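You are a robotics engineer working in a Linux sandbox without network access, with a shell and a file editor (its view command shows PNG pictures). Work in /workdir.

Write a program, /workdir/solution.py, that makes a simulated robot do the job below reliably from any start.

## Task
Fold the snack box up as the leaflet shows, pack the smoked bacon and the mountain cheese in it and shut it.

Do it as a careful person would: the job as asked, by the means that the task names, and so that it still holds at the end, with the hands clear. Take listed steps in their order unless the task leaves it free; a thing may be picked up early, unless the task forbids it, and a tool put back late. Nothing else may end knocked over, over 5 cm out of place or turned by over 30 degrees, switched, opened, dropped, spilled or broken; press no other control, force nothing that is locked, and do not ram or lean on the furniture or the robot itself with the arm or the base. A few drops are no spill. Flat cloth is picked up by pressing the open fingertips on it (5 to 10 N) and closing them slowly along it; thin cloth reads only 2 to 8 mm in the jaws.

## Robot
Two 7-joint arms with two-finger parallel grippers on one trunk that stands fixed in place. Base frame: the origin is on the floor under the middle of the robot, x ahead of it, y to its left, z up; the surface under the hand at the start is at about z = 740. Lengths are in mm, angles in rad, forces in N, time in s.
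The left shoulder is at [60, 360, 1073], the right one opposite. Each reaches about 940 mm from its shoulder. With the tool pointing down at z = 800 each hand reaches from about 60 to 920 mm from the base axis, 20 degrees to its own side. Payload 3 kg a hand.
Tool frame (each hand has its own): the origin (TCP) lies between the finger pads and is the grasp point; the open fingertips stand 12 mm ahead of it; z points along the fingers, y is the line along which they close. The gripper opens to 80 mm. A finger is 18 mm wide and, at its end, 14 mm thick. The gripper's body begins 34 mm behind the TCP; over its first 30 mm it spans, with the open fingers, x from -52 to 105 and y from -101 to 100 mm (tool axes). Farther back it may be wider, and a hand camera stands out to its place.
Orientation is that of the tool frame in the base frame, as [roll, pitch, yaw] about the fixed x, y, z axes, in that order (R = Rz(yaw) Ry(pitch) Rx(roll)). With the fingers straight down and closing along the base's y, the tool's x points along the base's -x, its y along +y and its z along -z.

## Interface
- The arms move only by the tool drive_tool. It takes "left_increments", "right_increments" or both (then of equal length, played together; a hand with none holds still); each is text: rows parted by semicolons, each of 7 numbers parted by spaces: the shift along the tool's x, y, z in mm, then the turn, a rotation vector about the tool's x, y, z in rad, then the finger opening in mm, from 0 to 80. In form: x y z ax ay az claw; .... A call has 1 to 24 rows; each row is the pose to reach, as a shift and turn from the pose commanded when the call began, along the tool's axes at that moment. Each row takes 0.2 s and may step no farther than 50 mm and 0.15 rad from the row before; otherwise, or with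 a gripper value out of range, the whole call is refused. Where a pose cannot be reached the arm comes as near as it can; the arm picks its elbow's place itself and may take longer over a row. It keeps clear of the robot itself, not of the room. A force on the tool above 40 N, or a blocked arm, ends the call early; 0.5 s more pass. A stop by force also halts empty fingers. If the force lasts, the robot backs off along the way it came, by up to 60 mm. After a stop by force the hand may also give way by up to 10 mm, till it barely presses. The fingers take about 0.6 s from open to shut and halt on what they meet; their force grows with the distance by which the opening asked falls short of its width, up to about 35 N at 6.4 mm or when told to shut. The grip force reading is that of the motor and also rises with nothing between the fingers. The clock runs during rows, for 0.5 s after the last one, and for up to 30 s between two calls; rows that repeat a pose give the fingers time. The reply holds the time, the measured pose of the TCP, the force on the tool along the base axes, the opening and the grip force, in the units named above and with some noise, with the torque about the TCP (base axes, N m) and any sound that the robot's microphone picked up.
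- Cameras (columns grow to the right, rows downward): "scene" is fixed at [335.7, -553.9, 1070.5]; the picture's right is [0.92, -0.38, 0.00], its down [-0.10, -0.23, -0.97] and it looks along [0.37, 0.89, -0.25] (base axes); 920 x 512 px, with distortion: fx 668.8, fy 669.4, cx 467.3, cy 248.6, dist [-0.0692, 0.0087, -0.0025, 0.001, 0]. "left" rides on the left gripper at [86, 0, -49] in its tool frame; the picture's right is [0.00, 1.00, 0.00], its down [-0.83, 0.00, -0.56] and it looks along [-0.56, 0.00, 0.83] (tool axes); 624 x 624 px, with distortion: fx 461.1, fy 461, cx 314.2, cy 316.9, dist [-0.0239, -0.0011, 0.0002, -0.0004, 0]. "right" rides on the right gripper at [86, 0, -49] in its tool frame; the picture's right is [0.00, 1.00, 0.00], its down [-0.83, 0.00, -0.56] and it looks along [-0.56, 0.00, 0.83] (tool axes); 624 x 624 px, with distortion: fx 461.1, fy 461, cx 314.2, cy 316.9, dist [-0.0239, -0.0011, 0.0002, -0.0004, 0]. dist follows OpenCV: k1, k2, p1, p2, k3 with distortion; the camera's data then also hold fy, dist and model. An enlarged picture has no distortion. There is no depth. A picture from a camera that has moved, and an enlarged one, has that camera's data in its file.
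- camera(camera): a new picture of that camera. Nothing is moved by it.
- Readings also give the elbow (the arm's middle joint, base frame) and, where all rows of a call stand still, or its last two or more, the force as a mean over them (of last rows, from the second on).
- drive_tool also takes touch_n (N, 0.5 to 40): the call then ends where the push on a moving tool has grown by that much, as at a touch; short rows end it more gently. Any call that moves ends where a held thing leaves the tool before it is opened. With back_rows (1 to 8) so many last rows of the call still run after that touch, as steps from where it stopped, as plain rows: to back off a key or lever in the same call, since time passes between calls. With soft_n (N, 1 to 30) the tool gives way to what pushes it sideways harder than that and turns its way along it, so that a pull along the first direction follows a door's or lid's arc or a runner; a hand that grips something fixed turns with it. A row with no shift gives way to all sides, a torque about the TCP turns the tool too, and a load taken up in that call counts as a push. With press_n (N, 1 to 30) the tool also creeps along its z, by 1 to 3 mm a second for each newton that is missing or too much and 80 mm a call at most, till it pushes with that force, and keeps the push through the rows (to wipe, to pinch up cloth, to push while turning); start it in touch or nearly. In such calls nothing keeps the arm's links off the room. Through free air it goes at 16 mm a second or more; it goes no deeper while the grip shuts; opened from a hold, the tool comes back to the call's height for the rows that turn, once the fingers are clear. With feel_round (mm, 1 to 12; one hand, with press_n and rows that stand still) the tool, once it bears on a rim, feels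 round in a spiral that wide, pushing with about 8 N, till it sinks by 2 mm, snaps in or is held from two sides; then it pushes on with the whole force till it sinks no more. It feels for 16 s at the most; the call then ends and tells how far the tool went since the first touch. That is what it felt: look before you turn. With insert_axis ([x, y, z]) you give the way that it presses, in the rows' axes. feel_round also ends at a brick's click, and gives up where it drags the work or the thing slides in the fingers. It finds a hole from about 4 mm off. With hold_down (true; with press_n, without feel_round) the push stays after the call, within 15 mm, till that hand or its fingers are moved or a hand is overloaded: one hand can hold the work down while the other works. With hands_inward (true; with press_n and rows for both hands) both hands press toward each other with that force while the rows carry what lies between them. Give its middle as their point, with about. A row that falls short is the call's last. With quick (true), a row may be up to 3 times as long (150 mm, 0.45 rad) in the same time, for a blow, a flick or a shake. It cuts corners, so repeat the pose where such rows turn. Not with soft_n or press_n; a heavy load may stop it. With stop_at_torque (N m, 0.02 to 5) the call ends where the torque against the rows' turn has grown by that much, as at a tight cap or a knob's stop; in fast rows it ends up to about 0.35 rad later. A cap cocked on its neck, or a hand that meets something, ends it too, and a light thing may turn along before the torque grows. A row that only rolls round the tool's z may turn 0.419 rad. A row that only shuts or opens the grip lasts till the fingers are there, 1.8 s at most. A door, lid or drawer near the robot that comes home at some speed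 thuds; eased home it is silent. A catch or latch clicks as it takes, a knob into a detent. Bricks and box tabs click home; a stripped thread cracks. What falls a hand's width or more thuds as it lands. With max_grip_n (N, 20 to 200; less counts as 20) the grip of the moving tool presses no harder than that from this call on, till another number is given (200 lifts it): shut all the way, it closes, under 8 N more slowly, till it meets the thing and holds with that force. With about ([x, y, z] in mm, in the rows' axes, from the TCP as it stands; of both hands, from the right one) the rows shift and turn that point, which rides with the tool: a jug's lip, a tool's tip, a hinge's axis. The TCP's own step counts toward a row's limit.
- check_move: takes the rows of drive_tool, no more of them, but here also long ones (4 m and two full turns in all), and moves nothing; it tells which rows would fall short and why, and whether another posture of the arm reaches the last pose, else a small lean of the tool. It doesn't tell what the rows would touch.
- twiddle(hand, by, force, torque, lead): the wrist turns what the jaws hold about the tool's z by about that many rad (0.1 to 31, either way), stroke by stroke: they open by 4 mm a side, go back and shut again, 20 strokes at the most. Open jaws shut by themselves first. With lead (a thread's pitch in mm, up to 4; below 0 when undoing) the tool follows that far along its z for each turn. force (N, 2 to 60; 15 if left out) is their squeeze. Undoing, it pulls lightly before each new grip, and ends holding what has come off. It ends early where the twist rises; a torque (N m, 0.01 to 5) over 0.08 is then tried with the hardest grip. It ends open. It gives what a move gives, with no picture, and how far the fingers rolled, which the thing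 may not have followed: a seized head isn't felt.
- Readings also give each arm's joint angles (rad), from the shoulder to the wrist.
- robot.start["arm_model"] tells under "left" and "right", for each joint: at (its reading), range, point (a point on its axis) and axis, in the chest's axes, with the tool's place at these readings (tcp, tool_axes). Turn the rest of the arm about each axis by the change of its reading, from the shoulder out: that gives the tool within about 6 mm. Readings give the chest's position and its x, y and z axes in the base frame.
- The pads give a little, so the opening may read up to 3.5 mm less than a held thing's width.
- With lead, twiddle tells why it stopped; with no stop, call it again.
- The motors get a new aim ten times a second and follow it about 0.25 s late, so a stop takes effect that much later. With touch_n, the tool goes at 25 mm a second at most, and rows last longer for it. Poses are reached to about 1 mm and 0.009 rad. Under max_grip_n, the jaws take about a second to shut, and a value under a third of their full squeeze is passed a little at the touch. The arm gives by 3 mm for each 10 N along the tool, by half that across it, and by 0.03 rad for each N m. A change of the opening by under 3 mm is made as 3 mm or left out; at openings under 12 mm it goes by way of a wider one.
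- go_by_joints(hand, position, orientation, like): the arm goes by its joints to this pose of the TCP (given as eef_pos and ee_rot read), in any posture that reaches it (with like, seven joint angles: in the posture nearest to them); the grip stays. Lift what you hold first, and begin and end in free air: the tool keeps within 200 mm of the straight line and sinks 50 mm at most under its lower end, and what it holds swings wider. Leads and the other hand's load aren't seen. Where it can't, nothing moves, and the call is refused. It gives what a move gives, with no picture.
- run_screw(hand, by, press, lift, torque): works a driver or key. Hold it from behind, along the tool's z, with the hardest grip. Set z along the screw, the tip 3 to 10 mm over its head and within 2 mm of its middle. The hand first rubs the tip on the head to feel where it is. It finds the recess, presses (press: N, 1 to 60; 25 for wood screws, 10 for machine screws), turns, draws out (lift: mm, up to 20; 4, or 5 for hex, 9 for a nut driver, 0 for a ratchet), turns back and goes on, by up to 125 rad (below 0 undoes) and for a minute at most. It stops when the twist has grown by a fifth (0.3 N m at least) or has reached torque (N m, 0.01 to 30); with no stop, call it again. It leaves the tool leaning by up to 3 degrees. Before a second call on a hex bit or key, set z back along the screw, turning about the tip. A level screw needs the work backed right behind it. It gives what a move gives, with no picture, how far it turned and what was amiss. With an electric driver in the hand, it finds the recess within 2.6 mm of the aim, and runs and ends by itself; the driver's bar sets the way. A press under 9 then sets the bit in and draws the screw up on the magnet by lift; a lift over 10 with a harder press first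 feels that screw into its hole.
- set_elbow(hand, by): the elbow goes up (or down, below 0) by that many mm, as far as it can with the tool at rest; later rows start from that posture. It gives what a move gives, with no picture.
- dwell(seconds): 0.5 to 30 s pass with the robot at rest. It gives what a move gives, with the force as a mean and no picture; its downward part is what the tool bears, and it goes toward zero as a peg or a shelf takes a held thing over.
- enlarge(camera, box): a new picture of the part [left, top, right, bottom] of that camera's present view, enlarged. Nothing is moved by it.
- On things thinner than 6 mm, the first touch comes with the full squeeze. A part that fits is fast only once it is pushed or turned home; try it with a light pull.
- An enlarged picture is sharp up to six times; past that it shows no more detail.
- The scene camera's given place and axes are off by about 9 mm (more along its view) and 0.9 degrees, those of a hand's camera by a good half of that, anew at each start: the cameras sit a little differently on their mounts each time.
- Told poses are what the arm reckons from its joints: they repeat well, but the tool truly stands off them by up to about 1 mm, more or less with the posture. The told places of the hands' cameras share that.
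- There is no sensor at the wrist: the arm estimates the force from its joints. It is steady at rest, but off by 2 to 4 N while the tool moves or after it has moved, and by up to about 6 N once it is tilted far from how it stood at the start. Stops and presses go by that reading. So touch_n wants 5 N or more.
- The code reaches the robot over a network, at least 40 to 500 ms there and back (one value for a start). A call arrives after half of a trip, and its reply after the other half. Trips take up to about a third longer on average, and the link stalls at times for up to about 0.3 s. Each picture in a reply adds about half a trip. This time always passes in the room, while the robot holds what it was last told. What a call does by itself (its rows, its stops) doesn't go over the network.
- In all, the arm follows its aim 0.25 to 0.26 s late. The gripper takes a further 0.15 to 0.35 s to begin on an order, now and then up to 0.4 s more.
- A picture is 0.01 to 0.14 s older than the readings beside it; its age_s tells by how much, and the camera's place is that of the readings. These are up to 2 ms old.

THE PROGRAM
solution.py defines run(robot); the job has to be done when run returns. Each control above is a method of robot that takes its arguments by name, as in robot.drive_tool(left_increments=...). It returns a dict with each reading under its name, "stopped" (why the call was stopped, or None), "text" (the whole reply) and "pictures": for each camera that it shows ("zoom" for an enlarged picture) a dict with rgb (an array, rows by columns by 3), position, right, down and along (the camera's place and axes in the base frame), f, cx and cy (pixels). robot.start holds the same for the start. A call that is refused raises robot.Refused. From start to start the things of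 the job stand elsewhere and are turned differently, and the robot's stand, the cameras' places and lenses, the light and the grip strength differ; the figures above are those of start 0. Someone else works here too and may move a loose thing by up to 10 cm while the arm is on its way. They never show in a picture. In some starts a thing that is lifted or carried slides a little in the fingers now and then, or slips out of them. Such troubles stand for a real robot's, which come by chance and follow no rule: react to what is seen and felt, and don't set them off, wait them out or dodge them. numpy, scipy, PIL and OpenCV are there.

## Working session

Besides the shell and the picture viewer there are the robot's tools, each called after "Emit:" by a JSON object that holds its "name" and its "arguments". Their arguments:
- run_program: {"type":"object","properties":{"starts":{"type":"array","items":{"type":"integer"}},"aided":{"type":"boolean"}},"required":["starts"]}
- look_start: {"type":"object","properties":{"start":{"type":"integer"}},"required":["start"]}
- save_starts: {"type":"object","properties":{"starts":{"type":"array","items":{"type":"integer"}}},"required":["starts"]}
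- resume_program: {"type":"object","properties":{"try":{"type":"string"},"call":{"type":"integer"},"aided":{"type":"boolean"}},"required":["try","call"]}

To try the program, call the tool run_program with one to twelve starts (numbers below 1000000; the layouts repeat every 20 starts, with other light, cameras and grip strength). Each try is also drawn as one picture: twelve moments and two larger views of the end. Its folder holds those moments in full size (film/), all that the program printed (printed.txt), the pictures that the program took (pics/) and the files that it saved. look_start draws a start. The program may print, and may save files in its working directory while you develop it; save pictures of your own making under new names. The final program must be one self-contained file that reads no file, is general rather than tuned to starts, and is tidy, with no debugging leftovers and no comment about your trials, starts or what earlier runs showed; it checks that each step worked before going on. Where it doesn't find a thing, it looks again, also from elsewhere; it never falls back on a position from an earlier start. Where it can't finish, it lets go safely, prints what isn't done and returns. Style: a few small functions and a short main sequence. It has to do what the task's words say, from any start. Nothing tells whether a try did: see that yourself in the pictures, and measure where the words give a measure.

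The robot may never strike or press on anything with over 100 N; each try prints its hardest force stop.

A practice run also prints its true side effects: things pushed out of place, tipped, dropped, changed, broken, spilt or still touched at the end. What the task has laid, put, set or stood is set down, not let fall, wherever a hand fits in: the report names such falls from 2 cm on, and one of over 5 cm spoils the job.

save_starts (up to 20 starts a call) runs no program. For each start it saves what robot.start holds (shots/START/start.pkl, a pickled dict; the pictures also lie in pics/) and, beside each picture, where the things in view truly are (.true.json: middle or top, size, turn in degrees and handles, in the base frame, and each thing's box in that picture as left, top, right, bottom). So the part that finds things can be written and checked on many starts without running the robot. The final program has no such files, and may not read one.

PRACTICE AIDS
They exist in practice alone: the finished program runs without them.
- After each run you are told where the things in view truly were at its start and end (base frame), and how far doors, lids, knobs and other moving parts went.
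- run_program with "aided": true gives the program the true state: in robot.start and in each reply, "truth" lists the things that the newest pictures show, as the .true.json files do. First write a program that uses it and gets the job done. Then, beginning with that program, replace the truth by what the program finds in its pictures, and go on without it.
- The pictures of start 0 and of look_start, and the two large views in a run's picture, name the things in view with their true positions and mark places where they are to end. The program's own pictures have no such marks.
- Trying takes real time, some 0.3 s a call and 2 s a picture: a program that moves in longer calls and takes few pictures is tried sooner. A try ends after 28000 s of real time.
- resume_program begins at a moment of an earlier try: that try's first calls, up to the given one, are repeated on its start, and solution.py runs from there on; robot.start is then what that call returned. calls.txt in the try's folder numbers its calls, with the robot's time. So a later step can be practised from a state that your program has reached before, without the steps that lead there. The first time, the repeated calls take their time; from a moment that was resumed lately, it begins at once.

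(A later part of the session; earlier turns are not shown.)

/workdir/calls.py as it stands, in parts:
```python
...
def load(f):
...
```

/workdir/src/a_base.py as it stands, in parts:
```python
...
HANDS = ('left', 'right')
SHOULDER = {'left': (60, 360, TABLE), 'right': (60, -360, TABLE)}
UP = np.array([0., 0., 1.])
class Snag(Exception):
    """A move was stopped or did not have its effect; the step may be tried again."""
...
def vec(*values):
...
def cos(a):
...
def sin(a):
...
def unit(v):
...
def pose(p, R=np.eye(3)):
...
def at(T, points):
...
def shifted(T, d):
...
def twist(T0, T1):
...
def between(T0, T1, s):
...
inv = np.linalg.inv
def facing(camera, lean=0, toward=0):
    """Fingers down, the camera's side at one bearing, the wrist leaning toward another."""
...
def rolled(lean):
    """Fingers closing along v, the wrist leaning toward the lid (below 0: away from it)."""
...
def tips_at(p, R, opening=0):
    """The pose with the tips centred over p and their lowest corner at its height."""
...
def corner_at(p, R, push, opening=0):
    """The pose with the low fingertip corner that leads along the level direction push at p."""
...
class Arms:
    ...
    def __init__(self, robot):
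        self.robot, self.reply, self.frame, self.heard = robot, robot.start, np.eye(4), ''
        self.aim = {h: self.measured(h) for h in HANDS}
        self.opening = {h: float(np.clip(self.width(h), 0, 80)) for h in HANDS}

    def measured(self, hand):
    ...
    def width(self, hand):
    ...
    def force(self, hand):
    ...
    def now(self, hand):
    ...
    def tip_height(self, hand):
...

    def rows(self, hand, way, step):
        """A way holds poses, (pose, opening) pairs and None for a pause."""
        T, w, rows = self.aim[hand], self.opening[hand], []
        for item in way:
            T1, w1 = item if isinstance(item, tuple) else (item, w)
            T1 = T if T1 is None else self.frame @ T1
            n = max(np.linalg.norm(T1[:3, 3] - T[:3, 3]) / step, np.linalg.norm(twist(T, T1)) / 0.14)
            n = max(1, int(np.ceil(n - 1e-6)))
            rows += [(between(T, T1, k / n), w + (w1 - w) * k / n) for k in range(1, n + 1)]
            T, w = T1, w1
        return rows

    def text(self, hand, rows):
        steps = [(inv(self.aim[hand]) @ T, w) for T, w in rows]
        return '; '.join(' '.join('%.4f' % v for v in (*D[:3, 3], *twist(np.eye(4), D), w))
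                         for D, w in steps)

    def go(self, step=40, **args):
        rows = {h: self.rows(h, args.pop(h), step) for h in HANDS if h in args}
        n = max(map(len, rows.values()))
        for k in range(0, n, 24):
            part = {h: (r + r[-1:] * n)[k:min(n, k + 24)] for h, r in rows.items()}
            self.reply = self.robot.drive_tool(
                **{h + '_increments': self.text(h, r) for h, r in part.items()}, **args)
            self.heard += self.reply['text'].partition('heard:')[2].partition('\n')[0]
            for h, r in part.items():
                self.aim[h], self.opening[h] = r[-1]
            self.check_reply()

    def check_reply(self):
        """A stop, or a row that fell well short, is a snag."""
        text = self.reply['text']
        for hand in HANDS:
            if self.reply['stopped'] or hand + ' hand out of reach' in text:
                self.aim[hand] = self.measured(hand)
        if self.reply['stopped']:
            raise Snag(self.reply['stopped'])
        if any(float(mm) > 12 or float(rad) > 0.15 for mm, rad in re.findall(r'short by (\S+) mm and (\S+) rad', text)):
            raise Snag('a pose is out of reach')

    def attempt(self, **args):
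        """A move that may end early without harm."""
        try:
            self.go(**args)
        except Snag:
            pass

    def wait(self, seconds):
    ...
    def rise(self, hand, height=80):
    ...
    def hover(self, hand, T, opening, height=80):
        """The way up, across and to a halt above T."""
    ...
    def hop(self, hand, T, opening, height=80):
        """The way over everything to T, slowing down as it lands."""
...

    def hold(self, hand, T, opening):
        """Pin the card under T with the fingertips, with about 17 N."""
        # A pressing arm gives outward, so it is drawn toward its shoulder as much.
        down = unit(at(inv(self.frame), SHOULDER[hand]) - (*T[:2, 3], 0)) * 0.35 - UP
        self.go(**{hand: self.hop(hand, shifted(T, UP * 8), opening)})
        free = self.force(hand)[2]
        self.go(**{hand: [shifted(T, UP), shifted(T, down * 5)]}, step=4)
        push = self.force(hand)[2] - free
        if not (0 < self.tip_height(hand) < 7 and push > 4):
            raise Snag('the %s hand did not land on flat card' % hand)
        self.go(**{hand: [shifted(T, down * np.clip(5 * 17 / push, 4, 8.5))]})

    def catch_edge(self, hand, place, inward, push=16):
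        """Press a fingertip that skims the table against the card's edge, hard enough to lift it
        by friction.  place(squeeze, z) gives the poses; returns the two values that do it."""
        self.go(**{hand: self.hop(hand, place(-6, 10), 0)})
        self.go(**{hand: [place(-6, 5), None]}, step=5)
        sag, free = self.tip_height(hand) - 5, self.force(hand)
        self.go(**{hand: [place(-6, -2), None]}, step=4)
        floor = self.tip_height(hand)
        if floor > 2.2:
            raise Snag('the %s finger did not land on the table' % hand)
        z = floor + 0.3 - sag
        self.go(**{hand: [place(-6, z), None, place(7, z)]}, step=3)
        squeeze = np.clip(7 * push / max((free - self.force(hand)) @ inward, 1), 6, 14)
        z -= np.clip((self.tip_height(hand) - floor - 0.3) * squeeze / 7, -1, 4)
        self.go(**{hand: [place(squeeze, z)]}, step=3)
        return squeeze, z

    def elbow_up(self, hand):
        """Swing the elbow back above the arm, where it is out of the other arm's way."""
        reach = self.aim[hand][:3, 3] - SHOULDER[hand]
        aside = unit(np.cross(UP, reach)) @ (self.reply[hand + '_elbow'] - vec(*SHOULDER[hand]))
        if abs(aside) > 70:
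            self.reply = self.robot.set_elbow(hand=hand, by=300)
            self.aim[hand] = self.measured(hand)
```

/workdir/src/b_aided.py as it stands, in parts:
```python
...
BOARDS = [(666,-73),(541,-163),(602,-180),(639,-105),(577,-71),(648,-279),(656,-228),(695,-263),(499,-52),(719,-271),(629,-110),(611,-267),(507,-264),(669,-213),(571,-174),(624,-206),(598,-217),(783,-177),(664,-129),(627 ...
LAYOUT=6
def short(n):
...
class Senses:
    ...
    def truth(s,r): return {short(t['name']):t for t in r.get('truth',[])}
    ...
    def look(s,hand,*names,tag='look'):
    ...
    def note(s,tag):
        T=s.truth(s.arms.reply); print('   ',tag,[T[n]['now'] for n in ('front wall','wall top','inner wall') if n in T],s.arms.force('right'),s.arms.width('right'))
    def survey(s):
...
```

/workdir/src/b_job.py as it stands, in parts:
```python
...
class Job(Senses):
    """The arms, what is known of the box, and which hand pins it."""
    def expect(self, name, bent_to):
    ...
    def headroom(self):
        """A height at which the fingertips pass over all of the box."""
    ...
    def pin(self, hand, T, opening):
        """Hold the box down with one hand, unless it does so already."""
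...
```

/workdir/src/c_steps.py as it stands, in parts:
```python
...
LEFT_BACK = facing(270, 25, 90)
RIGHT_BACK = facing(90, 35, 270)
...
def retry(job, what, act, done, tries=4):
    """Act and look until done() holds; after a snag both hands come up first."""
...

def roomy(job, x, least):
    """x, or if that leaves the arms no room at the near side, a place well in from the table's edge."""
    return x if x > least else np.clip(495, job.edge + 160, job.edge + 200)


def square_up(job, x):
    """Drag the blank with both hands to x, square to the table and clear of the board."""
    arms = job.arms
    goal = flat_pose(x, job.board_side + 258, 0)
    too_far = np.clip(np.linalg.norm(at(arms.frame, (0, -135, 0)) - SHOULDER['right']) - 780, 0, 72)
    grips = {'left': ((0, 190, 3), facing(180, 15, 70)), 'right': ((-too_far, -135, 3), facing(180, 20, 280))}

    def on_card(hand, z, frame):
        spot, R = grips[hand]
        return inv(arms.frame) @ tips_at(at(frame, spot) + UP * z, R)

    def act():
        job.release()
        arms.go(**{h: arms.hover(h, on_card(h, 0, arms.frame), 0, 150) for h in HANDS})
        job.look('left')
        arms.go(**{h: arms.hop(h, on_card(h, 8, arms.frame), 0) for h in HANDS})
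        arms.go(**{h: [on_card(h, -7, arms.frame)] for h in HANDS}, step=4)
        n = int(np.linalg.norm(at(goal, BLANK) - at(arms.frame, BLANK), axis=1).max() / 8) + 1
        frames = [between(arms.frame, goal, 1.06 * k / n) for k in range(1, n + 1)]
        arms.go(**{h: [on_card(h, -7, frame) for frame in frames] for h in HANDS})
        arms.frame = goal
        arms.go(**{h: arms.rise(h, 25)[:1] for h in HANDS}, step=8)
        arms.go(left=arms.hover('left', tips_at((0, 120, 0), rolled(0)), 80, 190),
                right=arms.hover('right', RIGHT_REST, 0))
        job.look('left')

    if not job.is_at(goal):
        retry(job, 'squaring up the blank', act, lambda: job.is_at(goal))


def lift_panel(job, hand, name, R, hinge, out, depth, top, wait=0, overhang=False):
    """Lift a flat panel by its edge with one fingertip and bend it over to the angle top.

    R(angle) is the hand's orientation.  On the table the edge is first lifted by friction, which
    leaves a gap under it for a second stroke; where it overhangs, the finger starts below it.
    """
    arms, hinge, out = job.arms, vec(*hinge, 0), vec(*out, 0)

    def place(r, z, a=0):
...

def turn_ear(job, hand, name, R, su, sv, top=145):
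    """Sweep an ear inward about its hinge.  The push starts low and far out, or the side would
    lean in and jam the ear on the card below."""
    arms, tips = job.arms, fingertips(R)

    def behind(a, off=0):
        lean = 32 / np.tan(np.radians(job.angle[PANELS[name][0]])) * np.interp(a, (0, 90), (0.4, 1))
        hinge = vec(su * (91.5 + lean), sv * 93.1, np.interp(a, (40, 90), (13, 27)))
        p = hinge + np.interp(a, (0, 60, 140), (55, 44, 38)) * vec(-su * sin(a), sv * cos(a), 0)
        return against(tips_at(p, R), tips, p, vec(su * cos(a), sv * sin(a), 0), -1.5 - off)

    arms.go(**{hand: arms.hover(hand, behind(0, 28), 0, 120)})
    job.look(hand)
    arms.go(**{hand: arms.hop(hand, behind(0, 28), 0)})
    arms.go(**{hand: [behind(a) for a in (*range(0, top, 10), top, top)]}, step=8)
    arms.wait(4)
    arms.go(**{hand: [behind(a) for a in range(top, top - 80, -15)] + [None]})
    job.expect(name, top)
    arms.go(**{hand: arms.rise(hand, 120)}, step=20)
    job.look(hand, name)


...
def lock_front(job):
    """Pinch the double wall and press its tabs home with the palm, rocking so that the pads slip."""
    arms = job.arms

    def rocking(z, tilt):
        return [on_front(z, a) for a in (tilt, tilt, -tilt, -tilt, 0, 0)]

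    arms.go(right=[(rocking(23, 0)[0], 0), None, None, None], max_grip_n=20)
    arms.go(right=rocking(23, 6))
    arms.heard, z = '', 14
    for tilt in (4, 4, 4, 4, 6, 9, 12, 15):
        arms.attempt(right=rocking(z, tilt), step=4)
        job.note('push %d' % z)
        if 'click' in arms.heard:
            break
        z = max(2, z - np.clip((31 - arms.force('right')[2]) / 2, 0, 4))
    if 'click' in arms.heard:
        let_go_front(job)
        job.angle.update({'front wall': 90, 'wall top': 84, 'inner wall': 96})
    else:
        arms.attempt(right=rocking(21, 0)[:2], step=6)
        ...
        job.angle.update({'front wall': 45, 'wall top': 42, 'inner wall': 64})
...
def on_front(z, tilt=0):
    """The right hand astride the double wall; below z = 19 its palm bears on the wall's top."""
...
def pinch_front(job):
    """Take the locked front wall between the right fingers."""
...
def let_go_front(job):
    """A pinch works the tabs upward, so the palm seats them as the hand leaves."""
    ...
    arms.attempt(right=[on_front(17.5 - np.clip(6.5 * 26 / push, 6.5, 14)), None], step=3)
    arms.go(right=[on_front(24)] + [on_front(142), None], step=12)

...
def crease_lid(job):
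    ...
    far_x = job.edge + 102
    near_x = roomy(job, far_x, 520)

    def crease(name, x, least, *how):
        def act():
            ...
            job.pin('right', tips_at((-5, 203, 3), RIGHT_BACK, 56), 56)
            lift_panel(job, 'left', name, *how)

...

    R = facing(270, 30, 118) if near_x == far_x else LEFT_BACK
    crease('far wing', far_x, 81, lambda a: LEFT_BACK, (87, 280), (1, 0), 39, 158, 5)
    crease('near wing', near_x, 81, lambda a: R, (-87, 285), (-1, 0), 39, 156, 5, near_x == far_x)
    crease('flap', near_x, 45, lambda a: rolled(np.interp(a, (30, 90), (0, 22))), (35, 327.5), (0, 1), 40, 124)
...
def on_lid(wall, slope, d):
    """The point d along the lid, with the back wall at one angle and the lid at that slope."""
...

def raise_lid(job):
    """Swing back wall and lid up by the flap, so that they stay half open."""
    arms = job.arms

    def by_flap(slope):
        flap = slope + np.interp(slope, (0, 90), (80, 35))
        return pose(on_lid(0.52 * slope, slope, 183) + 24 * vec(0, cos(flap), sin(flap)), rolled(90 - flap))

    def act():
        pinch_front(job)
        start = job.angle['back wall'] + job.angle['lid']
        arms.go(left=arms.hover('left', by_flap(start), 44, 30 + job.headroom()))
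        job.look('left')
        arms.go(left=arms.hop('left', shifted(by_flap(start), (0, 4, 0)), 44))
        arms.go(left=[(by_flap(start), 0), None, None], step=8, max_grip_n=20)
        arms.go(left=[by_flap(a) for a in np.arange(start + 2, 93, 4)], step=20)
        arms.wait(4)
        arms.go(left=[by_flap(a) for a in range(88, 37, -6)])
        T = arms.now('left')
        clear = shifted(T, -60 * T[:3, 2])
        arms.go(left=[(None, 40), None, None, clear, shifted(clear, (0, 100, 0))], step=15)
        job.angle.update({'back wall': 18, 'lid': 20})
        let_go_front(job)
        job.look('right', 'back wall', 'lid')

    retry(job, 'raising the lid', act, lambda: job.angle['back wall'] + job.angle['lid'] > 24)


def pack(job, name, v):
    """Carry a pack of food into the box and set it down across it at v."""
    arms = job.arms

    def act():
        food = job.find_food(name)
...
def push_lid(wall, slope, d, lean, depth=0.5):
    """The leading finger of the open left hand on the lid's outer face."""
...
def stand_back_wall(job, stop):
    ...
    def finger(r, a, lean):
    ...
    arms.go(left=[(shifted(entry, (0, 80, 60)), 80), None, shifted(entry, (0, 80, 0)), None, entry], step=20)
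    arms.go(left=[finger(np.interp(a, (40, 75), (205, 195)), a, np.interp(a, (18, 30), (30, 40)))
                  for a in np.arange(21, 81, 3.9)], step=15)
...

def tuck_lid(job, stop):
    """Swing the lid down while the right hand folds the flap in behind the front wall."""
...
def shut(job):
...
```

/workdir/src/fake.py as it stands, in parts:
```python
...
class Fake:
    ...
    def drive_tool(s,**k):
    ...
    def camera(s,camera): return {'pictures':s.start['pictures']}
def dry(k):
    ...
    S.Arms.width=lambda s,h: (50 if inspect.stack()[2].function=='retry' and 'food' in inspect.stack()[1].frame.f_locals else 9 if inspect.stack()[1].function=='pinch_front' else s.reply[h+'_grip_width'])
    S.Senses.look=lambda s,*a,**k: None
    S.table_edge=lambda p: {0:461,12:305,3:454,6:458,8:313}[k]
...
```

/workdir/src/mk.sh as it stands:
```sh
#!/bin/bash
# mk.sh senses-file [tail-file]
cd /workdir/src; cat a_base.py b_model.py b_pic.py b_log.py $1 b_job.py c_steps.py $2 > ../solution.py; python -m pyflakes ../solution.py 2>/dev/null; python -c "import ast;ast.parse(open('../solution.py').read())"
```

```bash
cd /workdir; python calls.py 058_start8 232 242 q | cut -c1-200; python calls.py 058_start12 308 316 q | cut -c1-200; echo; python calls.py 058_start3 218 247 | cut -c1-150; python calls.py 058_start6 33 38 | cut -c1-150; ls runs/058_start8/film | head -20
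```

```text
232 497 release lr L 404 584 884 | -1 -0 2 R 496 69 882 | 0 -1 -1 clr 275(2,5) [ 0.12 -0.01 -0.73  2.62  0.23  0.64 -0.78] [ 0.99  0.45 -0.23  1.98  0.15  0.72  0.68] sw 0 6
233 499 park l L 496 584 884 | -1 0 1 R 495 69 882 | -1 -0 0 clr 278(4,5) [ 0.19  0.24 -0.69  2.35  0.46  0.75 -0.86] [ 0.99  0.45 -0.23  1.98  0.15  0.72  0.68] sw -9 6
234 504 hold r L 496 584 884 | -2 2 2 R 492 359 766 | -0 0 -1 clr 101(7,7) [ 0.19  0.24 -0.69  2.35  0.46  0.75 -0.85] [ 1.06  1.23 -0.07  1.03  0.86  0.47  1.93] sw -9 4
235 506 hold r L 496 584 884 | -2 2 2 R 491 359 758 | -3 0 7 clr 108(7,7) [ 0.19  0.24 -0.69  2.35  0.46  0.75 -0.85] [ 1.06  1.25 -0.06  1.02  0.87  0.46  1.92] sw -9 3
236 506 hold r L 496 584 884 | -2 2 2 R 491 359 758 | -2 2 12 clr 108(7,7) [ 0.19  0.24 -0.69  2.35  0.46  0.75 -0.85] [ 1.06  1.25 -0.06  1.03  0.87  0.45  1.91] sw -9 3
237 510 lift_panel l L 349 495 864 | 1 1 2 R 491 359 758 | -2 2 12 clr 87(7,5) [ 0.19 -0.14 -0.79  2.81  0.4   0.72  0.65] [ 1.06  1.25 -0.06  1.03  0.87  0.45  1.91] sw 6 3
239 514 catch_edge l L 350 446 765 | -0 0 4 R 491 359 758 | -3 2 12 clr 52(7,7) [ 0.35  0.32 -0.64  2.75  1.2   0.66  0.13] [ 1.06  1.25 -0.06  1.03  0.87  0.45  1.91] sw -11 3
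240 515 catch_edge l L 350 445 760 | -1 0 4 R 491 359 758 | -2 2 12 clr 50(7,7) [ 0.34  0.34 -0.63  2.74  1.22  0.66  0.11] [ 1.06  1.25 -0.06  1.03  0.87  0.45  1.91] sw -12 3
241 516 catch_edge l L 350 446 755 | -1 -0 2 R 492 358 758 | -2 0 2 clr 49(7,7) [ 0.33  0.36 -0.62  2.73  1.25  0.67  0.09] [ 1.06  1.25 -0.05  1.03  0.87  0.45  1.91] sw -13 3
242 518 stand_back l L 350 446 755 | -2 1 2 R 491 358 758 | -2 0 2 clr 49(7,7) [ 0.33  0.36 -0.62  2.73  1.25  0.67  0.09] [ 1.06  1.25 -0.05  1.03  0.87  0.45  1.91] sw -13 3
308 711 hold r L 490 355 882 | 2 -1 2 R 487 128 766 | 2 -1 3 clr 101(7,7) [-0.25  0.02  0.23  2.62  0.35  0.53 -0.31] [ 0.9   0.73 -0.05  1.89  1.5   0.42  1.03] sw 0 2
309 713 hold r L 490 355 882 | 2 -1 2 R 487 128 758 | 3 -2 11 clr 107(7,7) [-0.25  0.02  0.23  2.62  0.35  0.53 -0.31] [ 0.89  0.75 -0.04  1.87  1.52  0.42  1.01] sw 0 2
310 714 hold r L 490 355 882 | 2 -1 2 R 487 127 758 | 3 -1 17 clr 109(7,7) [-0.25  0.02  0.23  2.62  0.35  0.53 -0.31] [ 0.89  0.75 -0.04  1.87  1.53  0.42  1.  ] sw 0 2
311 718 lift_panel l L 344 264 862 | 1 -0 2 R 487 127 758 | 3 -2 18 clr 88(7,5) [-0.14 -0.25  0.43  2.98  1.15  0.58  0.82] [ 0.89  0.75 -0.04  1.87  1.53  0.42  1.  ] sw -6 2
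313 721 catch_edge l L 344 214 763 | 1 -0 3 R 487 127 758 | 3 -1 17 clr 15(5,5) [-0.02  0.3   0.48  2.74  1.76  0.27  0.26] [ 0.89  0.75 -0.04  1.87  1.53  0.42  1.  ] sw 8 2
314 722 catch_edge l L 344 214 759 | 2 -0 2 R 487 127 758 | 3 -1 17 clr 16(5,5) [-0.02  0.32  0.47  2.73  1.78  0.26  0.23] [ 0.89  0.75 -0.04  1.87  1.53  0.42  1.  ] sw 9 2
315 724 catch_edge l L 342 214 756 | -0 0 3 R 486 127 758 | 3 -2 2 clr 17(5,5) [-0.02  0.33  0.47  2.73  1.8   0.26  0.21] [ 0.89  0.75 -0.04  1.88  1.53  0.42  1.  ] sw 9 2
316 726 stand_back l L 344 214 755 | 1 -0 3 R 486 128 758 | 2 -2 2 clr 16(5,5) [-0.02  0.34  0.46  2.72  1.8   0.26  0.2 ] [ 0.89  0.75 -0.04  1.88  1.53  0.42  1.  ] sw 9 2

218 479 view r L 557 477 960 | 2 0 0 R 568 -104 922 | -1 0 -1 clr 311(5,5)
220 485 pack r L 557 477 960 | 1 -0 -0 R 642 -59 763 | -0 2 1 clr 295(5,5)
221 486 pack r L 557 477 960 | 2 -0 -1 R 641 -59 817 | -2 2 -1 clr 283(5,5)
222 488 stand_back r L 557 477 960 | 2 -0 -1 R 641 -59 817 | -1 2 -1 clr 283(5,5)
223 489 release lr L 557 477 960 | 2 -1 -1 R 641 -58 852 | -2 2 -1 clr 274(5,5)
224 491 park l L 558 532 972 | 1 -0 -0 R 641 -58 852 | -2 3 -0 clr 376(5,5)
225 493 park r L 558 532 972 | 1 -0 -1 R 550 -150 966 | -2 1 0 clr 412(4,5)
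226 497 view l L 361 162 1104 | 2 1 -0 R 550 -150 966 | -3 1 -1 clr 125(7,5)
228 499 view r L 361 163 1104 | 2 0 0 R 568 -103 923 | 0 2 1 clr 97(7,5)
230 504 pack r L 361 162 1104 | 1 0 0 R 643 -59 764 | 0 2 -0 clr 116(7,5)
231 510 pack r L 361 162 1104 | 1 1 0 R 554 152 761 | -2 1 2 clr 47(7,5)
232 513 pack r L 361 162 1104 | 0 0 0 R 554 152 882 | -0 2 -1 clr -4(7,5)
234 516 view r L 361 162 1104 | 1 -1 0 R 568 -104 924 | 0 2 -0 clr 122(7,5)
236 522 pack r L 361 162 1104 | 2 -1 1 R 637 -151 763 | -0 2 0 clr 243(7,5)
237 526 pack r L 361 162 1104 | 1 0 0 R 553 78 760 | 0 -0 -0 clr 100(7,5)
238 530 pack r L 361 162 1104 | 0 0 -1 R 553 78 882 | 0 1 -1 clr 26(7,5)
240 536 stand_back_wall r L 361 162 1104 | 2 0 -0 R 552 -6 788 | -1 1 -0 clr 232(7,5)
241 536 stand_back_wall r L 361 162 1104 | 2 0 -0 R 553 -1 788 | -1 1 0 clr 229(7,5)
242 542 stand_back_wall l L 550 519 857 | 1 0 1 R 552 0 788 | -2 3 1 clr 438(7,7)
243 544 stand_back_wall l L 557 456 788 | 2 6 4 R 553 -1 788 | -3 -0 -0 clr 375(7,7)
244 548 stand_back_wall l L 555 291 906 | 2 2 0 R 552 -0 788 | -2 2 0 clr 243(7,7)
245 551 stand_back_wall l L 556 291 795 | 2 2 2 R 552 -0 788 | -2 2 -0 clr 224(7,7)
246 554 stand_back_wall l L 558 240 818 | 3 5 3 R 558 -18 787 | -0 -4 1 clr 196(7,7)
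247 556 release lr L 557 238 884 | 2 2 -0 R 556 -15 854 | -1 2 -2 clr 188(7,7)
34 78 catch_edge l L 730 131 765 | 2 -0 -1 R 517 78 758 | -2 4 20 clr 74(7,7)
35 79 catch_edge l L 730 132 760 | 1 -0 -2 R 517 78 758 | -2 4 20 clr 75(7,7)
36 81 catch_edge l L 730 132 755 | 0 -0 3 R 517 78 758 | -2 4 20 clr 74(7,7)
37 83 catch_edge l L 721 133 757 | 12 -0 -1 R 515 77 758 | -5 3 22 clr 70(7,7)
38 84 catch_edge l L 720 134 756 | 1 -0 -2 R 515 77 758 | -0 3 2 clr 70(7,7)
00_0s.png
01_29s.png
02_54s.png
03_93s.png
04_122s.png
05_157s.png
06_207s.png
07_257s.png
08_325s.png
09_452s.png
10_560s.png
11_688s.png
```

```bash
cd /workdir; python ang.py 058_start3 210 252 'back wall,lid,flap,far wing,near wing,far back ear,near back ear' | cut -c1-130 | sed -n '1,6p;14,50p'; python ang.py 058_start0 220 246 'back wall,lid,flap,far wing,near wing,far back ear,near back ear'| cut -c1-130
```

```text
210 wait [None, 57.9, None, None, None, None, None] box 553 110 745
211 raise_lid [None, 26.5, None, None, None, None, None] box 553 110 742 l 556.1 387.9 899.7 | -0 -1 -0 w3
212 raise_lid [10.1, None, None, None, None, None, None] box 552 110 742 l 557.6 477.1 959.4 | 1 -0 -0 w40
213 let_go_front [10.1, None, None, None, None, None, None] box 553 110 741 r 551.2 17.2 756.8 | -1 -0 2 w30
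214 let_go_front [10.1, None, None, None, None, None, None] box 553 110 741 r 551.9 18.3 756.6 | -2 -1 11 w30
215 let_go_front [10.1, None, None, None, None, None, None] box 553 110 741 r 552.0 19.2 756.4 | -8 -4 26 w30
225 park [None, 24.6, None, None, None, None, None] box 553 110 741 r 550.3 -149.5 966.5 | -2 1 0 w48
226 view [None, 24.6, None, None, None, None, None] box 553 110 741 l 361.0 162.4 1103.6 | 2 1 -0 w80
228 view [10.1, None, None, None, None, None, None] box 553 110 741 r 567.9 -103.4 922.8 | 0 2 1 w80
230 pack [10.1, None, None, None, None, None, None] box 553 110 741 r 643.0 -58.8 763.6 | 0 2 -0 w50
231 pack [10.1, 24.6, None, None, None, None, None] box 553 110 741 r 554.4 152.1 761.4 | -2 1 2 w50
232 pack [10.1, 24.6, None, None, None, None, None] box 553 110 741 r 553.8 151.6 881.9 | -0 2 -1 w60
234 view [10.1, None, None, None, None, None, None] box 553 110 741 r 568.3 -103.8 923.8 | 0 2 -0 w80
236 pack [None, None, None, None, None, None, None] box 553 110 741 r 636.9 -150.7 763.1 | -0 2 0 w52
237 pack [10.1, 24.6, None, None, None, None, None] box 553 110 741 r 553.2 78.3 760.3 | 0 -0 -0 w52
238 pack [10.1, 24.6, None, None, None, None, None] box 553 110 741 r 553.4 77.9 882.3 | 0 1 -1 w62
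240 stand_back_wall [10.1, 24.6, None, None, None, None, None] box 553 110 741 r 551.5 -6.3 788.1 | -1 1 -0 w79
241 stand_back_wall [10.1, 24.4, None, None, None, None, None] box 553 112 741 r 552.8 -0.8 788.0 | -1 1 0 w79
242 stand_back_wall [None, 24.4, None, None, None, None, None] box 553 113 741 l 550.3 519.4 856.9 | 1 0 1 w80
243 stand_back_wall [None, 39.6, None, None, None, None, None] box 553 111 741 l 556.9 455.6 788.5 | 2 6 4 w80
244 stand_back_wall [None, 64.4, None, None, None, None, None] box 553 113 741 l 555.0 291.1 906.2 | 2 2 0 w80
245 stand_back_wall [16.3, 87.7, None, None, None, None, None] box 553 113 741 l 555.6 290.6 794.8 | 2 2 2 w80
246 stand_back_wall [42.9, 73.1, None, None, None, None, None] box 554 94 741 l 558.1 239.9 818.2 | 3 5 3 w79
247 release [34.7, 72.0, None, None, None, None, None] box 553 93 741 l 557.1 237.7 883.9 | 2 2 -0 w80 r 556.2 -15.2 854.4 | -1 2 
248 park [14.9, None, None, None, None, None, None] box 553 93 741 l 556.1 528.8 953.4 | -0 -1 1 w80
249 park [None, 36.2, None, None, None, None, None] box 553 93 741 r 550.0 -147.2 940.8 | -3 2 -2 w79
250 elbow_up [None, 36.2, None, None, None, None, None] box 553 93 741
251 view [None, 36.2, None, None, None, None, None] box 553 93 741 l 377.9 155.1 1075.7 | 2 -0 -1 w80
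220 pack [None, 22.8, None, None, None, None, None] box 567 125 741 r 710.8 -77.5 762.6 | 0 1 0 w50
221 pack [12.6, 22.8, None, None, None, None, None] box 567 125 741 r 566.4 167.0 759.4 | 1 0 -1 w50
222 pack [12.6, 22.8, None, None, None, None, None] box 567 125 741 r 567.1 167.3 881.7 | 1 -1 1 w60
224 view [None, 22.8, None, None, None, None, None] box 567 125 741 r 594.7 -73.6 923.1 | 1 0 0 w80
226 pack [None, 22.8, None, None, None, None, None] box 567 125 741 r 619.7 -69.7 763.3 | 1 0 1 w52
227 pack [12.6, None, None, None, None, None, None] box 567 125 741 r 567.0 92.9 759.3 | 0 -0 -0 w52
228 pack [12.6, 22.8, None, None, None, None, None] box 567 125 741 r 567.5 93.1 881.8 | 1 0 1 w62
230 stand_back_wall [None, 22.8, None, None, None, None, None] box 567 125 741 r 567.6 9.2 787.4 | 1 -0 1 w80
231 stand_back_wall [None, 22.5, None, None, None, None, None] box 567 129 741 r 568.2 14.8 787.8 | 1 -1 1 w80
232 stand_back_wall [None, 40.6, None, None, None, None, None] box 567 126 741 l 562.9 470.5 788.8 | -2 4 4 w80
233 stand_back_wall [None, 57.7, None, None, None, None, None] box 567 129 741 l 564.7 306.3 906.1 | 0 0 2 w80
234 stand_back_wall [19.8, 83.9, None, None, None, None, None] box 567 129 741 l 564.5 305.9 794.6 | -1 0 4 w80
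235 stand_back_wall [81.0, 60.9, None, None, None, None, None] box 567 127 741 l 566.0 224.7 809.5 | -1 2 4 w80
236 tuck_lid [85.9, 70.7, None, None, None, None, None] box 567 128 741 l 566.1 200.4 812.0 | -0 1 4 w80
237 tuck_lid [84.8, 72.0, None, None, None, None, None] box 567 128 741 r 569.1 -94.2 862.4 | 0 -0 2 w66
238 tuck_lid [84.8, 72.0, None, None, None, None, None] box 567 128 741 r 569.0 -78.9 860.3 | 0 0 0 w60
239 tuck_lid [90.4, 71.0, None, None, None, None, None] box 567 125 741 l 566.6 191.8 809.3 | -1 1 2 w80 r 567.5 -8.9 830.7 | 2 -0
240 tuck_lid [90.3, 69.1, None, None, None, None, None] box 567 125 741 r 567.8 38.8 817.4 | -0 -2 -1 w60
241 tuck_lid [90.3, 80.5, None, None, None, None, None] box 567 125 741 l 566.2 189.3 800.9 | -0 3 4 w80 r 567.8 28.1 804.2 | 1 -2
242 tuck_lid [90.1, 80.9, None, None, None, None, None] box 567 125 741 r 568.3 -11.9 814.5 | -1 0 0 w60
243 tuck_lid [90.1, 91.3, None, None, None, None, None] box 567 124 741 l 565.7 187.2 789.9 | -0 1 5 w80
244 tuck_lid [90.0, 91.3, None, None, None, None, None] box 567 124 741 l 566.2 207.1 939.6 | -0 -1 1 w80 r 568.7 -71.8 894.2 | 0 
245 shut [90.0, 91.3, None, None, None, None, None] box 567 124 741 l 566.2 185.2 951.3 | -0 -1 0 w80 r 568.6 -134.8 881.6 | 1 1 -
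246 wait [90.0, 91.3, None, None, None, None, None] box 567 124 741
```

```bash
cd /workdir; ls runs/058_start3/film; python mont.py 2 920 runs/058_start3/film/09* runs/058_start3/film/10*
```

```text
00_0s.png
01_27s.png
02_63s.png
03_88s.png
04_122s.png
05_159s.png
06_226s.png
07_287s.png
08_355s.png
09_442s.png
10_582s.png
11_689s.png
```

View /workdir/view/m.png

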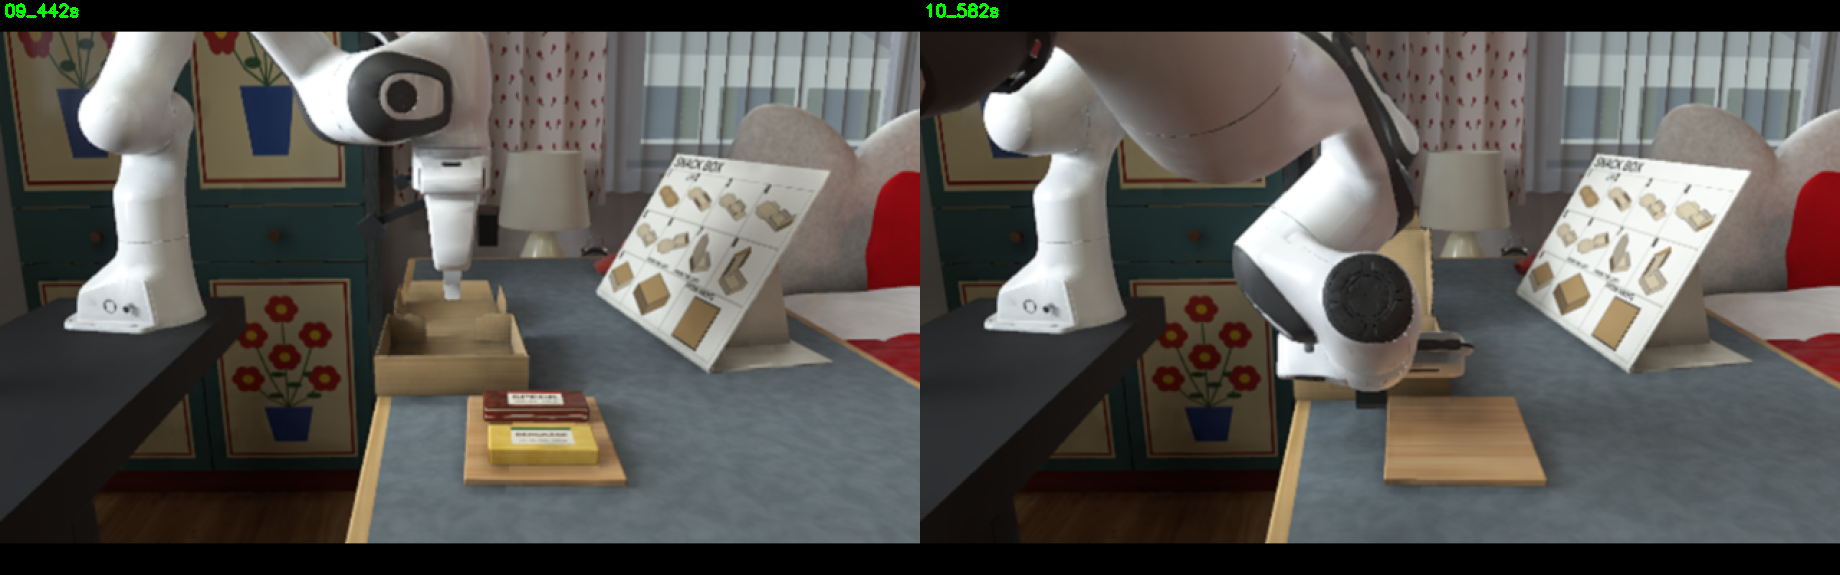

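```bash
cd /workdir
python - <<'E'
from calls import load
import glob
for r,ns in (('058_start6',(74,108)),('058_start0',(143,)),('058_start8',(103,))):
    L=load('runs/%s/calls.pkl'%r)
    for c in L:
        if c['n'] in ns:
            n=[v.count(';')+1 for k,v in c['args'].items() if 'incr' in k]
            print(r,c['n'],n,c['reply']['stopped'],'dt %.1f'%(c['reply']['t']-L[c['n']-2]['reply'].get('t',0)),[l for l in c['reply']['text'].split('\n') if 'reach' in l or 'elbow' in l[:8] or 'row' in l])
E
```

```text
058_start6 74 [12] None dt 2.1 ['right hand out of reach, approached as far as the arm can: row 6 (row 6: the arm would meet the other arm; short by 5.0 mm and 0.0 rad)']
058_start6 108 [23] None dt 2.5 ['right hand out of reach, approached as far as the arm can: row 7 (row 7: joint 5, 6 at its end (1 is at the shoulder); short by 7.0 mm and 0.087 rad)']
058_start0 143 [13] None dt 2.6 ['right hand out of reach, approached as far as the arm can: row 10 (row 10: the arm would meet the other arm; short by 10.0 mm and 0.0 rad)']
058_start8 103 [] None dt 1.1 ['left hand out of reach, approached as far as the arm can: row 1']
```

```bash
cd /workdir; python - <<'E'
s=open('src/a_base.py').read()
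a=s.index("    def rows(self, hand, way, step):"); b=s.index("    def attempt(self")
s=s[:a]+'''    def rows(self, hand, way, step):
        """A way holds poses, (pose, opening) pairs and None for a pause."""
        T, w, rows = self.now(hand), self.opening[hand], []
        for item in way or [None]:
            T1, w1 = item if isinstance(item, tuple) else (item, w)
            T1 = T if T1 is None else T1
            n = max(np.linalg.norm(T1[:3, 3] - T[:3, 3]) / step, np.linalg.norm(twist(T, T1)) / 0.14)
            n = max(1, int(np.ceil(n - 1e-3)))
            rows += [(between(T, T1, k / n), w + (w1 - w) * k / n) for k in range(1, n + 1)]
            T, w = T1, w1
        return rows

    def text(self, hand, rows):
        steps = [(inv(self.now(hand)) @ T, w) for T, w in rows]
        return '; '.join(' '.join('%.4f' % v for v in (*D[:3, 3], *twist(np.eye(4), D), w))
                         for D, w in steps)

    def go(self, step=40, **args):
        """Follow the ways given as left and right, by at most step mm a row."""
        ways = {h: args.pop(h) for h in HANDS if h in args}
        while any(ways.values()):
            rows = {h: self.rows(h, way, step) for h, way in ways.items()}
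            n = min(24, max(map(len, rows.values())))
            done = self.drive({h: (r + r[-1:] * n)[:n] for h, r in rows.items()}, n, args)
            ways = {h: r[done:] for h, r in rows.items()}

    def drive(self, rows, n, args):
        """One call; returns how many rows it ran.  A stop, or a row that falls well short, is a snag."""
        self.reply = self.robot.drive_tool(**{h + '_increments': self.text(h, r) for h, r in rows.items()}, **args)
        text, stopped = self.reply['text'], self.reply['stopped']
        self.heard += text.partition('heard:')[2].partition('\\n')[0]
        short = re.findall(r'row (\\d+): [^\\n]*?short by (\\S+) mm and (\\S+) rad', text)
        done = min([n] + [int(row) for row, _, _ in short])
        for hand in HANDS:
            if hand in rows:
                T, self.opening[hand] = rows[hand][done - 1]
                self.aim[hand] = self.frame @ T
            if stopped or hand + ' hand out of reach' in text:
                self.aim[hand] = self.measured(hand)
        if stopped or any(float(mm) > 12 or float(rad) > 0.15 for _, mm, rad in short):
            raise Snag(stopped or 'a pose is out of reach')
        return done

'''+s[b:]
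a=s.index("    def hold(self"); b=s.index("    def elbow_up")
s=s[:a]+'''    def hold(self, hand, T, opening):
        """Pin the card under T with the fingertips, with about 16 N."""
        # A pressing arm gives outward, so it is drawn toward its shoulder as much.
        down = unit(at(inv(self.frame), SHOULDER[hand]) - (*T[:2, 3], 0)) * 0.35 - UP
        self.go(**{hand: self.hop(hand, shifted(T, UP * 7), opening)})
        free = self.force(hand)[2]
        self.go(**{hand: [shifted(T, UP), shifted(T, down * 5)]}, step=1.6)
        push = self.force(hand)[2] - free
        if not (0 < self.tip_height(hand) < 7 and push > 4):
            raise Snag('the %s hand did not land on flat card' % hand)
        self.go(**{hand: [shifted(T, down * np.clip(5 * 16 / push, 4, 8.5))]}, step=1.6)

    def catch_edge(self, hand, place, inward, push=14):
        """Press a fingertip that skims the table against the card's edge, hard enough to lift it
        by friction.  place(squeeze, z) gives the poses; returns the two values that do it."""
        self.go(**{hand: self.hop(hand, place(-6, 10), 0)})
        self.go(**{hand: [place(-6, 4), None]}, step=3)
        sag, free = self.tip_height(hand) - 4, self.force(hand)
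        self.go(**{hand: [place(-6, -2.2 - sag), None]}, step=1)
        floor = self.tip_height(hand)
        if floor > 2.2:
            raise Snag('the %s finger did not land on the table' % hand)
        beyond_table = (self.frame @ place(-6, 0))[0, 3] < self.edge - 16
        z = -4 if beyond_table else floor + 0.3 - sag
        self.go(**{hand: [place(-6, z), None, place(7, z)]}, step=1.7)
        squeeze = np.clip(7 * push / max((free - self.force(hand)) @ inward, 1), 6, 13)
        z -= np.clip((self.tip_height(hand) - z - sag) * squeeze / 7, -1, 4)
        self.go(**{hand: [place(squeeze, z)]}, step=1.7)
        return squeeze, z

'''+s[b:]
s=s.replace("""        self.robot, self.reply, self.frame, self.heard = robot, robot.start, np.eye(4), ''
""","""        self.robot, self.reply, self.heard = robot, robot.start, ''
        self.frame, self.edge = np.eye(4), None
""")
open('src/a_base.py','w').write(s)

s=open('src/c_steps.py').read().replace('job.edge','job.arms.edge')
a=s.index("def roomy("); b=s.index("def square_up")
s=s[:a]+'''def roomy(job, x):
    """x, or if that leaves the left arm no room at the near side, a place well in from the table's edge."""
    return x if x > 478 else max(490, job.arms.edge + 172)


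'''+s[b:]
a=s.index("def lift_panel("); b=s.index("def turn_ear")
s=s[:a]+'''def lift_panel(job, name, R, hinge, out, depth, top, wait=0):
    """Lift a panel by its edge with one left fingertip and bend it over to the angle top.

    R(angle) is the hand's orientation.  A flat panel is first raised a little by friction,
    which leaves a gap under its edge for a second stroke.
    """
    arms, hinge, out = job.arms, vec(*hinge, 0), vec(*out, 0)

    def place(r, z, a=0):
        return corner_at(hinge + out * r + UP * z, R(a), -out)

    def under(a, lap, floor, squeeze=3):
        if a > 90:
            return place((depth - 10) * cos(a) - 1.5 * sin(a), 1.5 + (depth - 12.5) * sin(a) + 1.5 * cos(a), a)
        lap = np.interp(a, (30, 80), (lap, 11))
        ramp = min(R(a)[:, 2] @ out / R(a)[2, 2], cos(a) / sin(a + 0.1))
        r = depth * cos(a) + 1.5 * sin(a) - np.interp(a, (25, 60), (squeeze, 3)) - lap * ramp
        return place(r, max(depth * sin(a) - lap, floor), a)

    def stroke(start, end, *how):
        return [under(a, *how) for a in np.arange(start, end, 190 / depth)]

    above = shifted(place(depth + 6, 0), -120 * R(0)[:, 2])
    arms.go(left=arms.hover('left', above, 0))
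    job.look('left', name)
    if job.angle[name] < 13:
        squeeze, z = arms.catch_edge('left', lambda squeeze, z: place(depth - squeeze, z), -out)
        arms.go(left=stroke(4, 29, max(0.5, -z), z, squeeze))
        arms.go(left=[place(depth + 4, 15), place(depth + 4, 2), place(depth - squeeze + 1, z + 1.5)], step=4)
        arms.go(left=stroke(4, min(top, 91), 5, z + 1.5, squeeze - 1))
    else:
        arms.go(left=arms.hop('left', place(depth + 7, 6), 0, 70))
        arms.go(left=stroke(14, min(top, 91), 7, 5, 5), step=5)
    if wait or top > 90:
        arms.go(left=[under(a, 0, 0) for a in (*range(96, top, 6), top, top)])
    if wait:
        arms.wait(wait)
    arms.go(left=[under(a, 12, 0) for a in range(top, max(top // 2 - 10, 15), -10)])
    job.expect(name, top)
    arms.go(left=arms.rise('left', 65) + [above, None], step=20)
    job.look('left', name)


def fold_sides(job):
    """A leaning hand can pin close to the lifting one but does not fit between two upright walls,
    so the near side is begun with one hold and finished with another."""
    far_x = job.arms.edge + 112
    near_x = roomy(job, far_x)

    def bend(name, x, pin, su, v, top, wait, least):
        def act():
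            square_up(job, x)
            job.pin('right', pin, 80)
            lift_panel(job, name, lambda a: LEFT_BACK, (91.5 * su, v), (su, 0), 47.5, top, wait)

        retry(job, 'the ' + name, act, lambda: job.angle[name] > least)

    bend('far side', far_x, tips_at((-55, -25, 3), RIGHT_BACK, 80), 1, 25, 154, 6, 76)
    bend('near side', near_x, tips_at((-16, -25, 3), RIGHT_BACK, 80), -1, 25, 55, 0, 13)
    bend('near side', near_x, tips_at((-10, -56, 3), facing(180, 10, 0), 80), -1, 72, 156, 6, 76)
    return near_x


'''+s[b:]
s=s.replace("    if wait or top > 90:\n","    if top > 90:\n")
s=s.replace("near_x = roomy(job, far_x, 520)","near_x = roomy(job, far_x)")
s=s.replace("lift_panel(job, 'left', name, *how)","lift_panel(job, name, *how)")
s=s.replace("""    R = facing(270, 30, 118) if near_x == far_x else LEFT_BACK
""","")
s=s.replace("lambda a: R, (-87, 285), (-1, 0), 39, 156, 5, near_x == far_x)","lambda a: LEFT_BACK, (-87, 280), (-1, 0), 39, 158, 5)")
s=s.replace("    arms.go(right=[on_front(24)] + [on_front(142), None], step=12)","    arms.attempt(right=[on_front(24), on_front(142), None], step=12)")
a=s.index("def raise_lid("); b=s.index("def pack(")
s=s[:a]+'''def raise_lid(job):
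    """Swing the lid up by its flap and keep it in line with the back wall, so that only the wall's
    crease is broken in.  Later that one then gives first, and the wings clear the ears."""
    arms = job.arms

    def by_flap(wall):
        slope = wall + np.interp(wall, (0, 15), (0, 6))
        flap = slope + np.interp(slope, (0, 70), (80, 45))
        edge = on_lid(wall, slope, np.interp(wall, (0, 50), (183, 188)))
        return pose(edge + 24 * vec(0, cos(flap), sin(flap)), rolled(90 - flap))

    def act():
        pinch_front(job)
        start = job.angle['back wall'] + 0.8 * job.angle['lid']
        arms.go(left=arms.hover('left', by_flap(start), 44, 30 + job.headroom()))
        job.look('left')
        arms.go(left=arms.hop('left', shifted(by_flap(start), (0, 4, 0)), 44))
        arms.go(left=[(by_flap(start), 0), None, None], step=8, max_grip_n=20)
        arms.go(left=[by_flap(a) for a in np.arange(start + 2, 77, 4)], step=20)
        job.note('raised')
        arms.wait(5)
        arms.go(left=[by_flap(a) for a in range(70, 29, -5)])
        T = arms.now('left')
        clear = shifted(T, -60 * T[:3, 2])
        arms.go(left=[(None, 40), None, None, clear, shifted(clear, (0, 100, 0))], step=15)
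        job.angle.update({'back wall': 30, 'lid': 3})
        let_go_front(job)
        job.look('right', 'back wall', 'lid')

    retry(job, 'raising the lid', act, lambda: job.angle['back wall'] + job.angle['lid'] > 24)


'''+s[b:]
old=s[s.index("    arms.go(left=[finger(np.interp(a, (40, 75)"):s.index("def tuck_lid")]
new='''    for part in ((21, 50), (52, 75), (76, 95)):
        arms.go(left=[finger(205, a, np.interp(a, (18, 30), (30, 40))) for a in np.arange(*part, 3.9)], step=15)
        job.note('lifted')
    arms.go(left=[push_lid(78, 94, 54, 40)], step=10)
    job.note('down')
    arms.go(left=[push_lid(min(92, 78 + 28 * s), 94 + 40 * s, 54 + 10 * s, 40) for s in np.linspace(0, 1, 11)], step=8)
    job.note('stood')


'''
s=s.replace(old,new)
s=s.replace("        job.note('push %d' % z)\n","")
open('src/c_steps.py','w').write(s)

s=open('src/b_aided.py').read().replace('s.edge=','s.arms.edge=')
s=s.replace("""        T=s.truth(s.arms.reply); print('   ',tag,[T[n]['now'] for n in ('front wall','wall top','inner wall') if n in T],s.arms.force('right'),s.arms.width('right'))""",
"""        T={}
        for c in ('scene','left','right'): T.update(s.truth(s.robot.camera(camera=c)))
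        print('   ',tag,[T[n]['now'] if n in T else None for n in ('back wall','lid','flap','far wing','near wing')],T['snack box']['centre'],s.arms.force('left'),s.arms.force('right'))""")
s=s.replace("LAYOUT=6","LAYOUT=3")
open('src/b_aided.py','w').write(s)
E
cat > src/t_lid.py <<'E'

def run(robot):
    job = Job(robot)
    job.angle.update({'far side':89,'near side':89,'front wall':90,'wall top':88,'inner wall':91,'far wing':84,'near wing':87,'flap':62,'far back ear':83,'near back ear':83,'far front ear':90,'near front ear':90})
    job.arms.opening['right']=56; job.arms.opening['left']=0
    try:
        raise_lid(job); job.note('rest')
        pack(job, 'bacon', 42)
        pack(job, 'cheese', -32)
        shut(job)
        print('The box is folded, packed and shut.')
    except (GiveUp, Snag) as what:
        print('Not done: %s, and all that follows it.' % what)
E
sed -i 's/    S.Senses.look=lambda s,\*a,\*\*k: None/    S.Senses.look=lambda s,*a,**k: None; S.Senses.note=S.Senses.look/' src/fake.py
src/mk.sh b_aided.py; (cd src; python fake.py 8 | tail -2); src/mk.sh b_aided.py t_lid.py; sed -n '198,202p' runs/058_start3/calls.txt | cut -c1-80;  python calls.py 058_start3 220 221; python ang.py 058_start3 220 222 'bacon'
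```

```text
The box is folded, packed and shut.
2081 617.4000000000038
198 433.6 s drive_tool
199 433.7 s camera
200 435.7 s drive_tool
201 437.4 s drive_tool
202 441.7 s drive_tool
220 485 pack r L 557 477 960 | 1 -0 -0 R 642 -59 763 | -0 2 1 clr 295(5,5)
221 486 pack r L 557 477 960 | 2 -0 -1 R 641 -59 817 | -2 2 -1 clr 283(5,5)
220 pack [None] box 553 110 741 r 641.6 -58.7 762.7 | -0 2 1 w50
221 pack [None] box 553 110 741 r 641.3 -59.0 816.8 | -2 2 -1 w32
222 stand_back [None] box 553 110 741 r 641.3 -59.1 817.0 | -1 2 -1 w48
```

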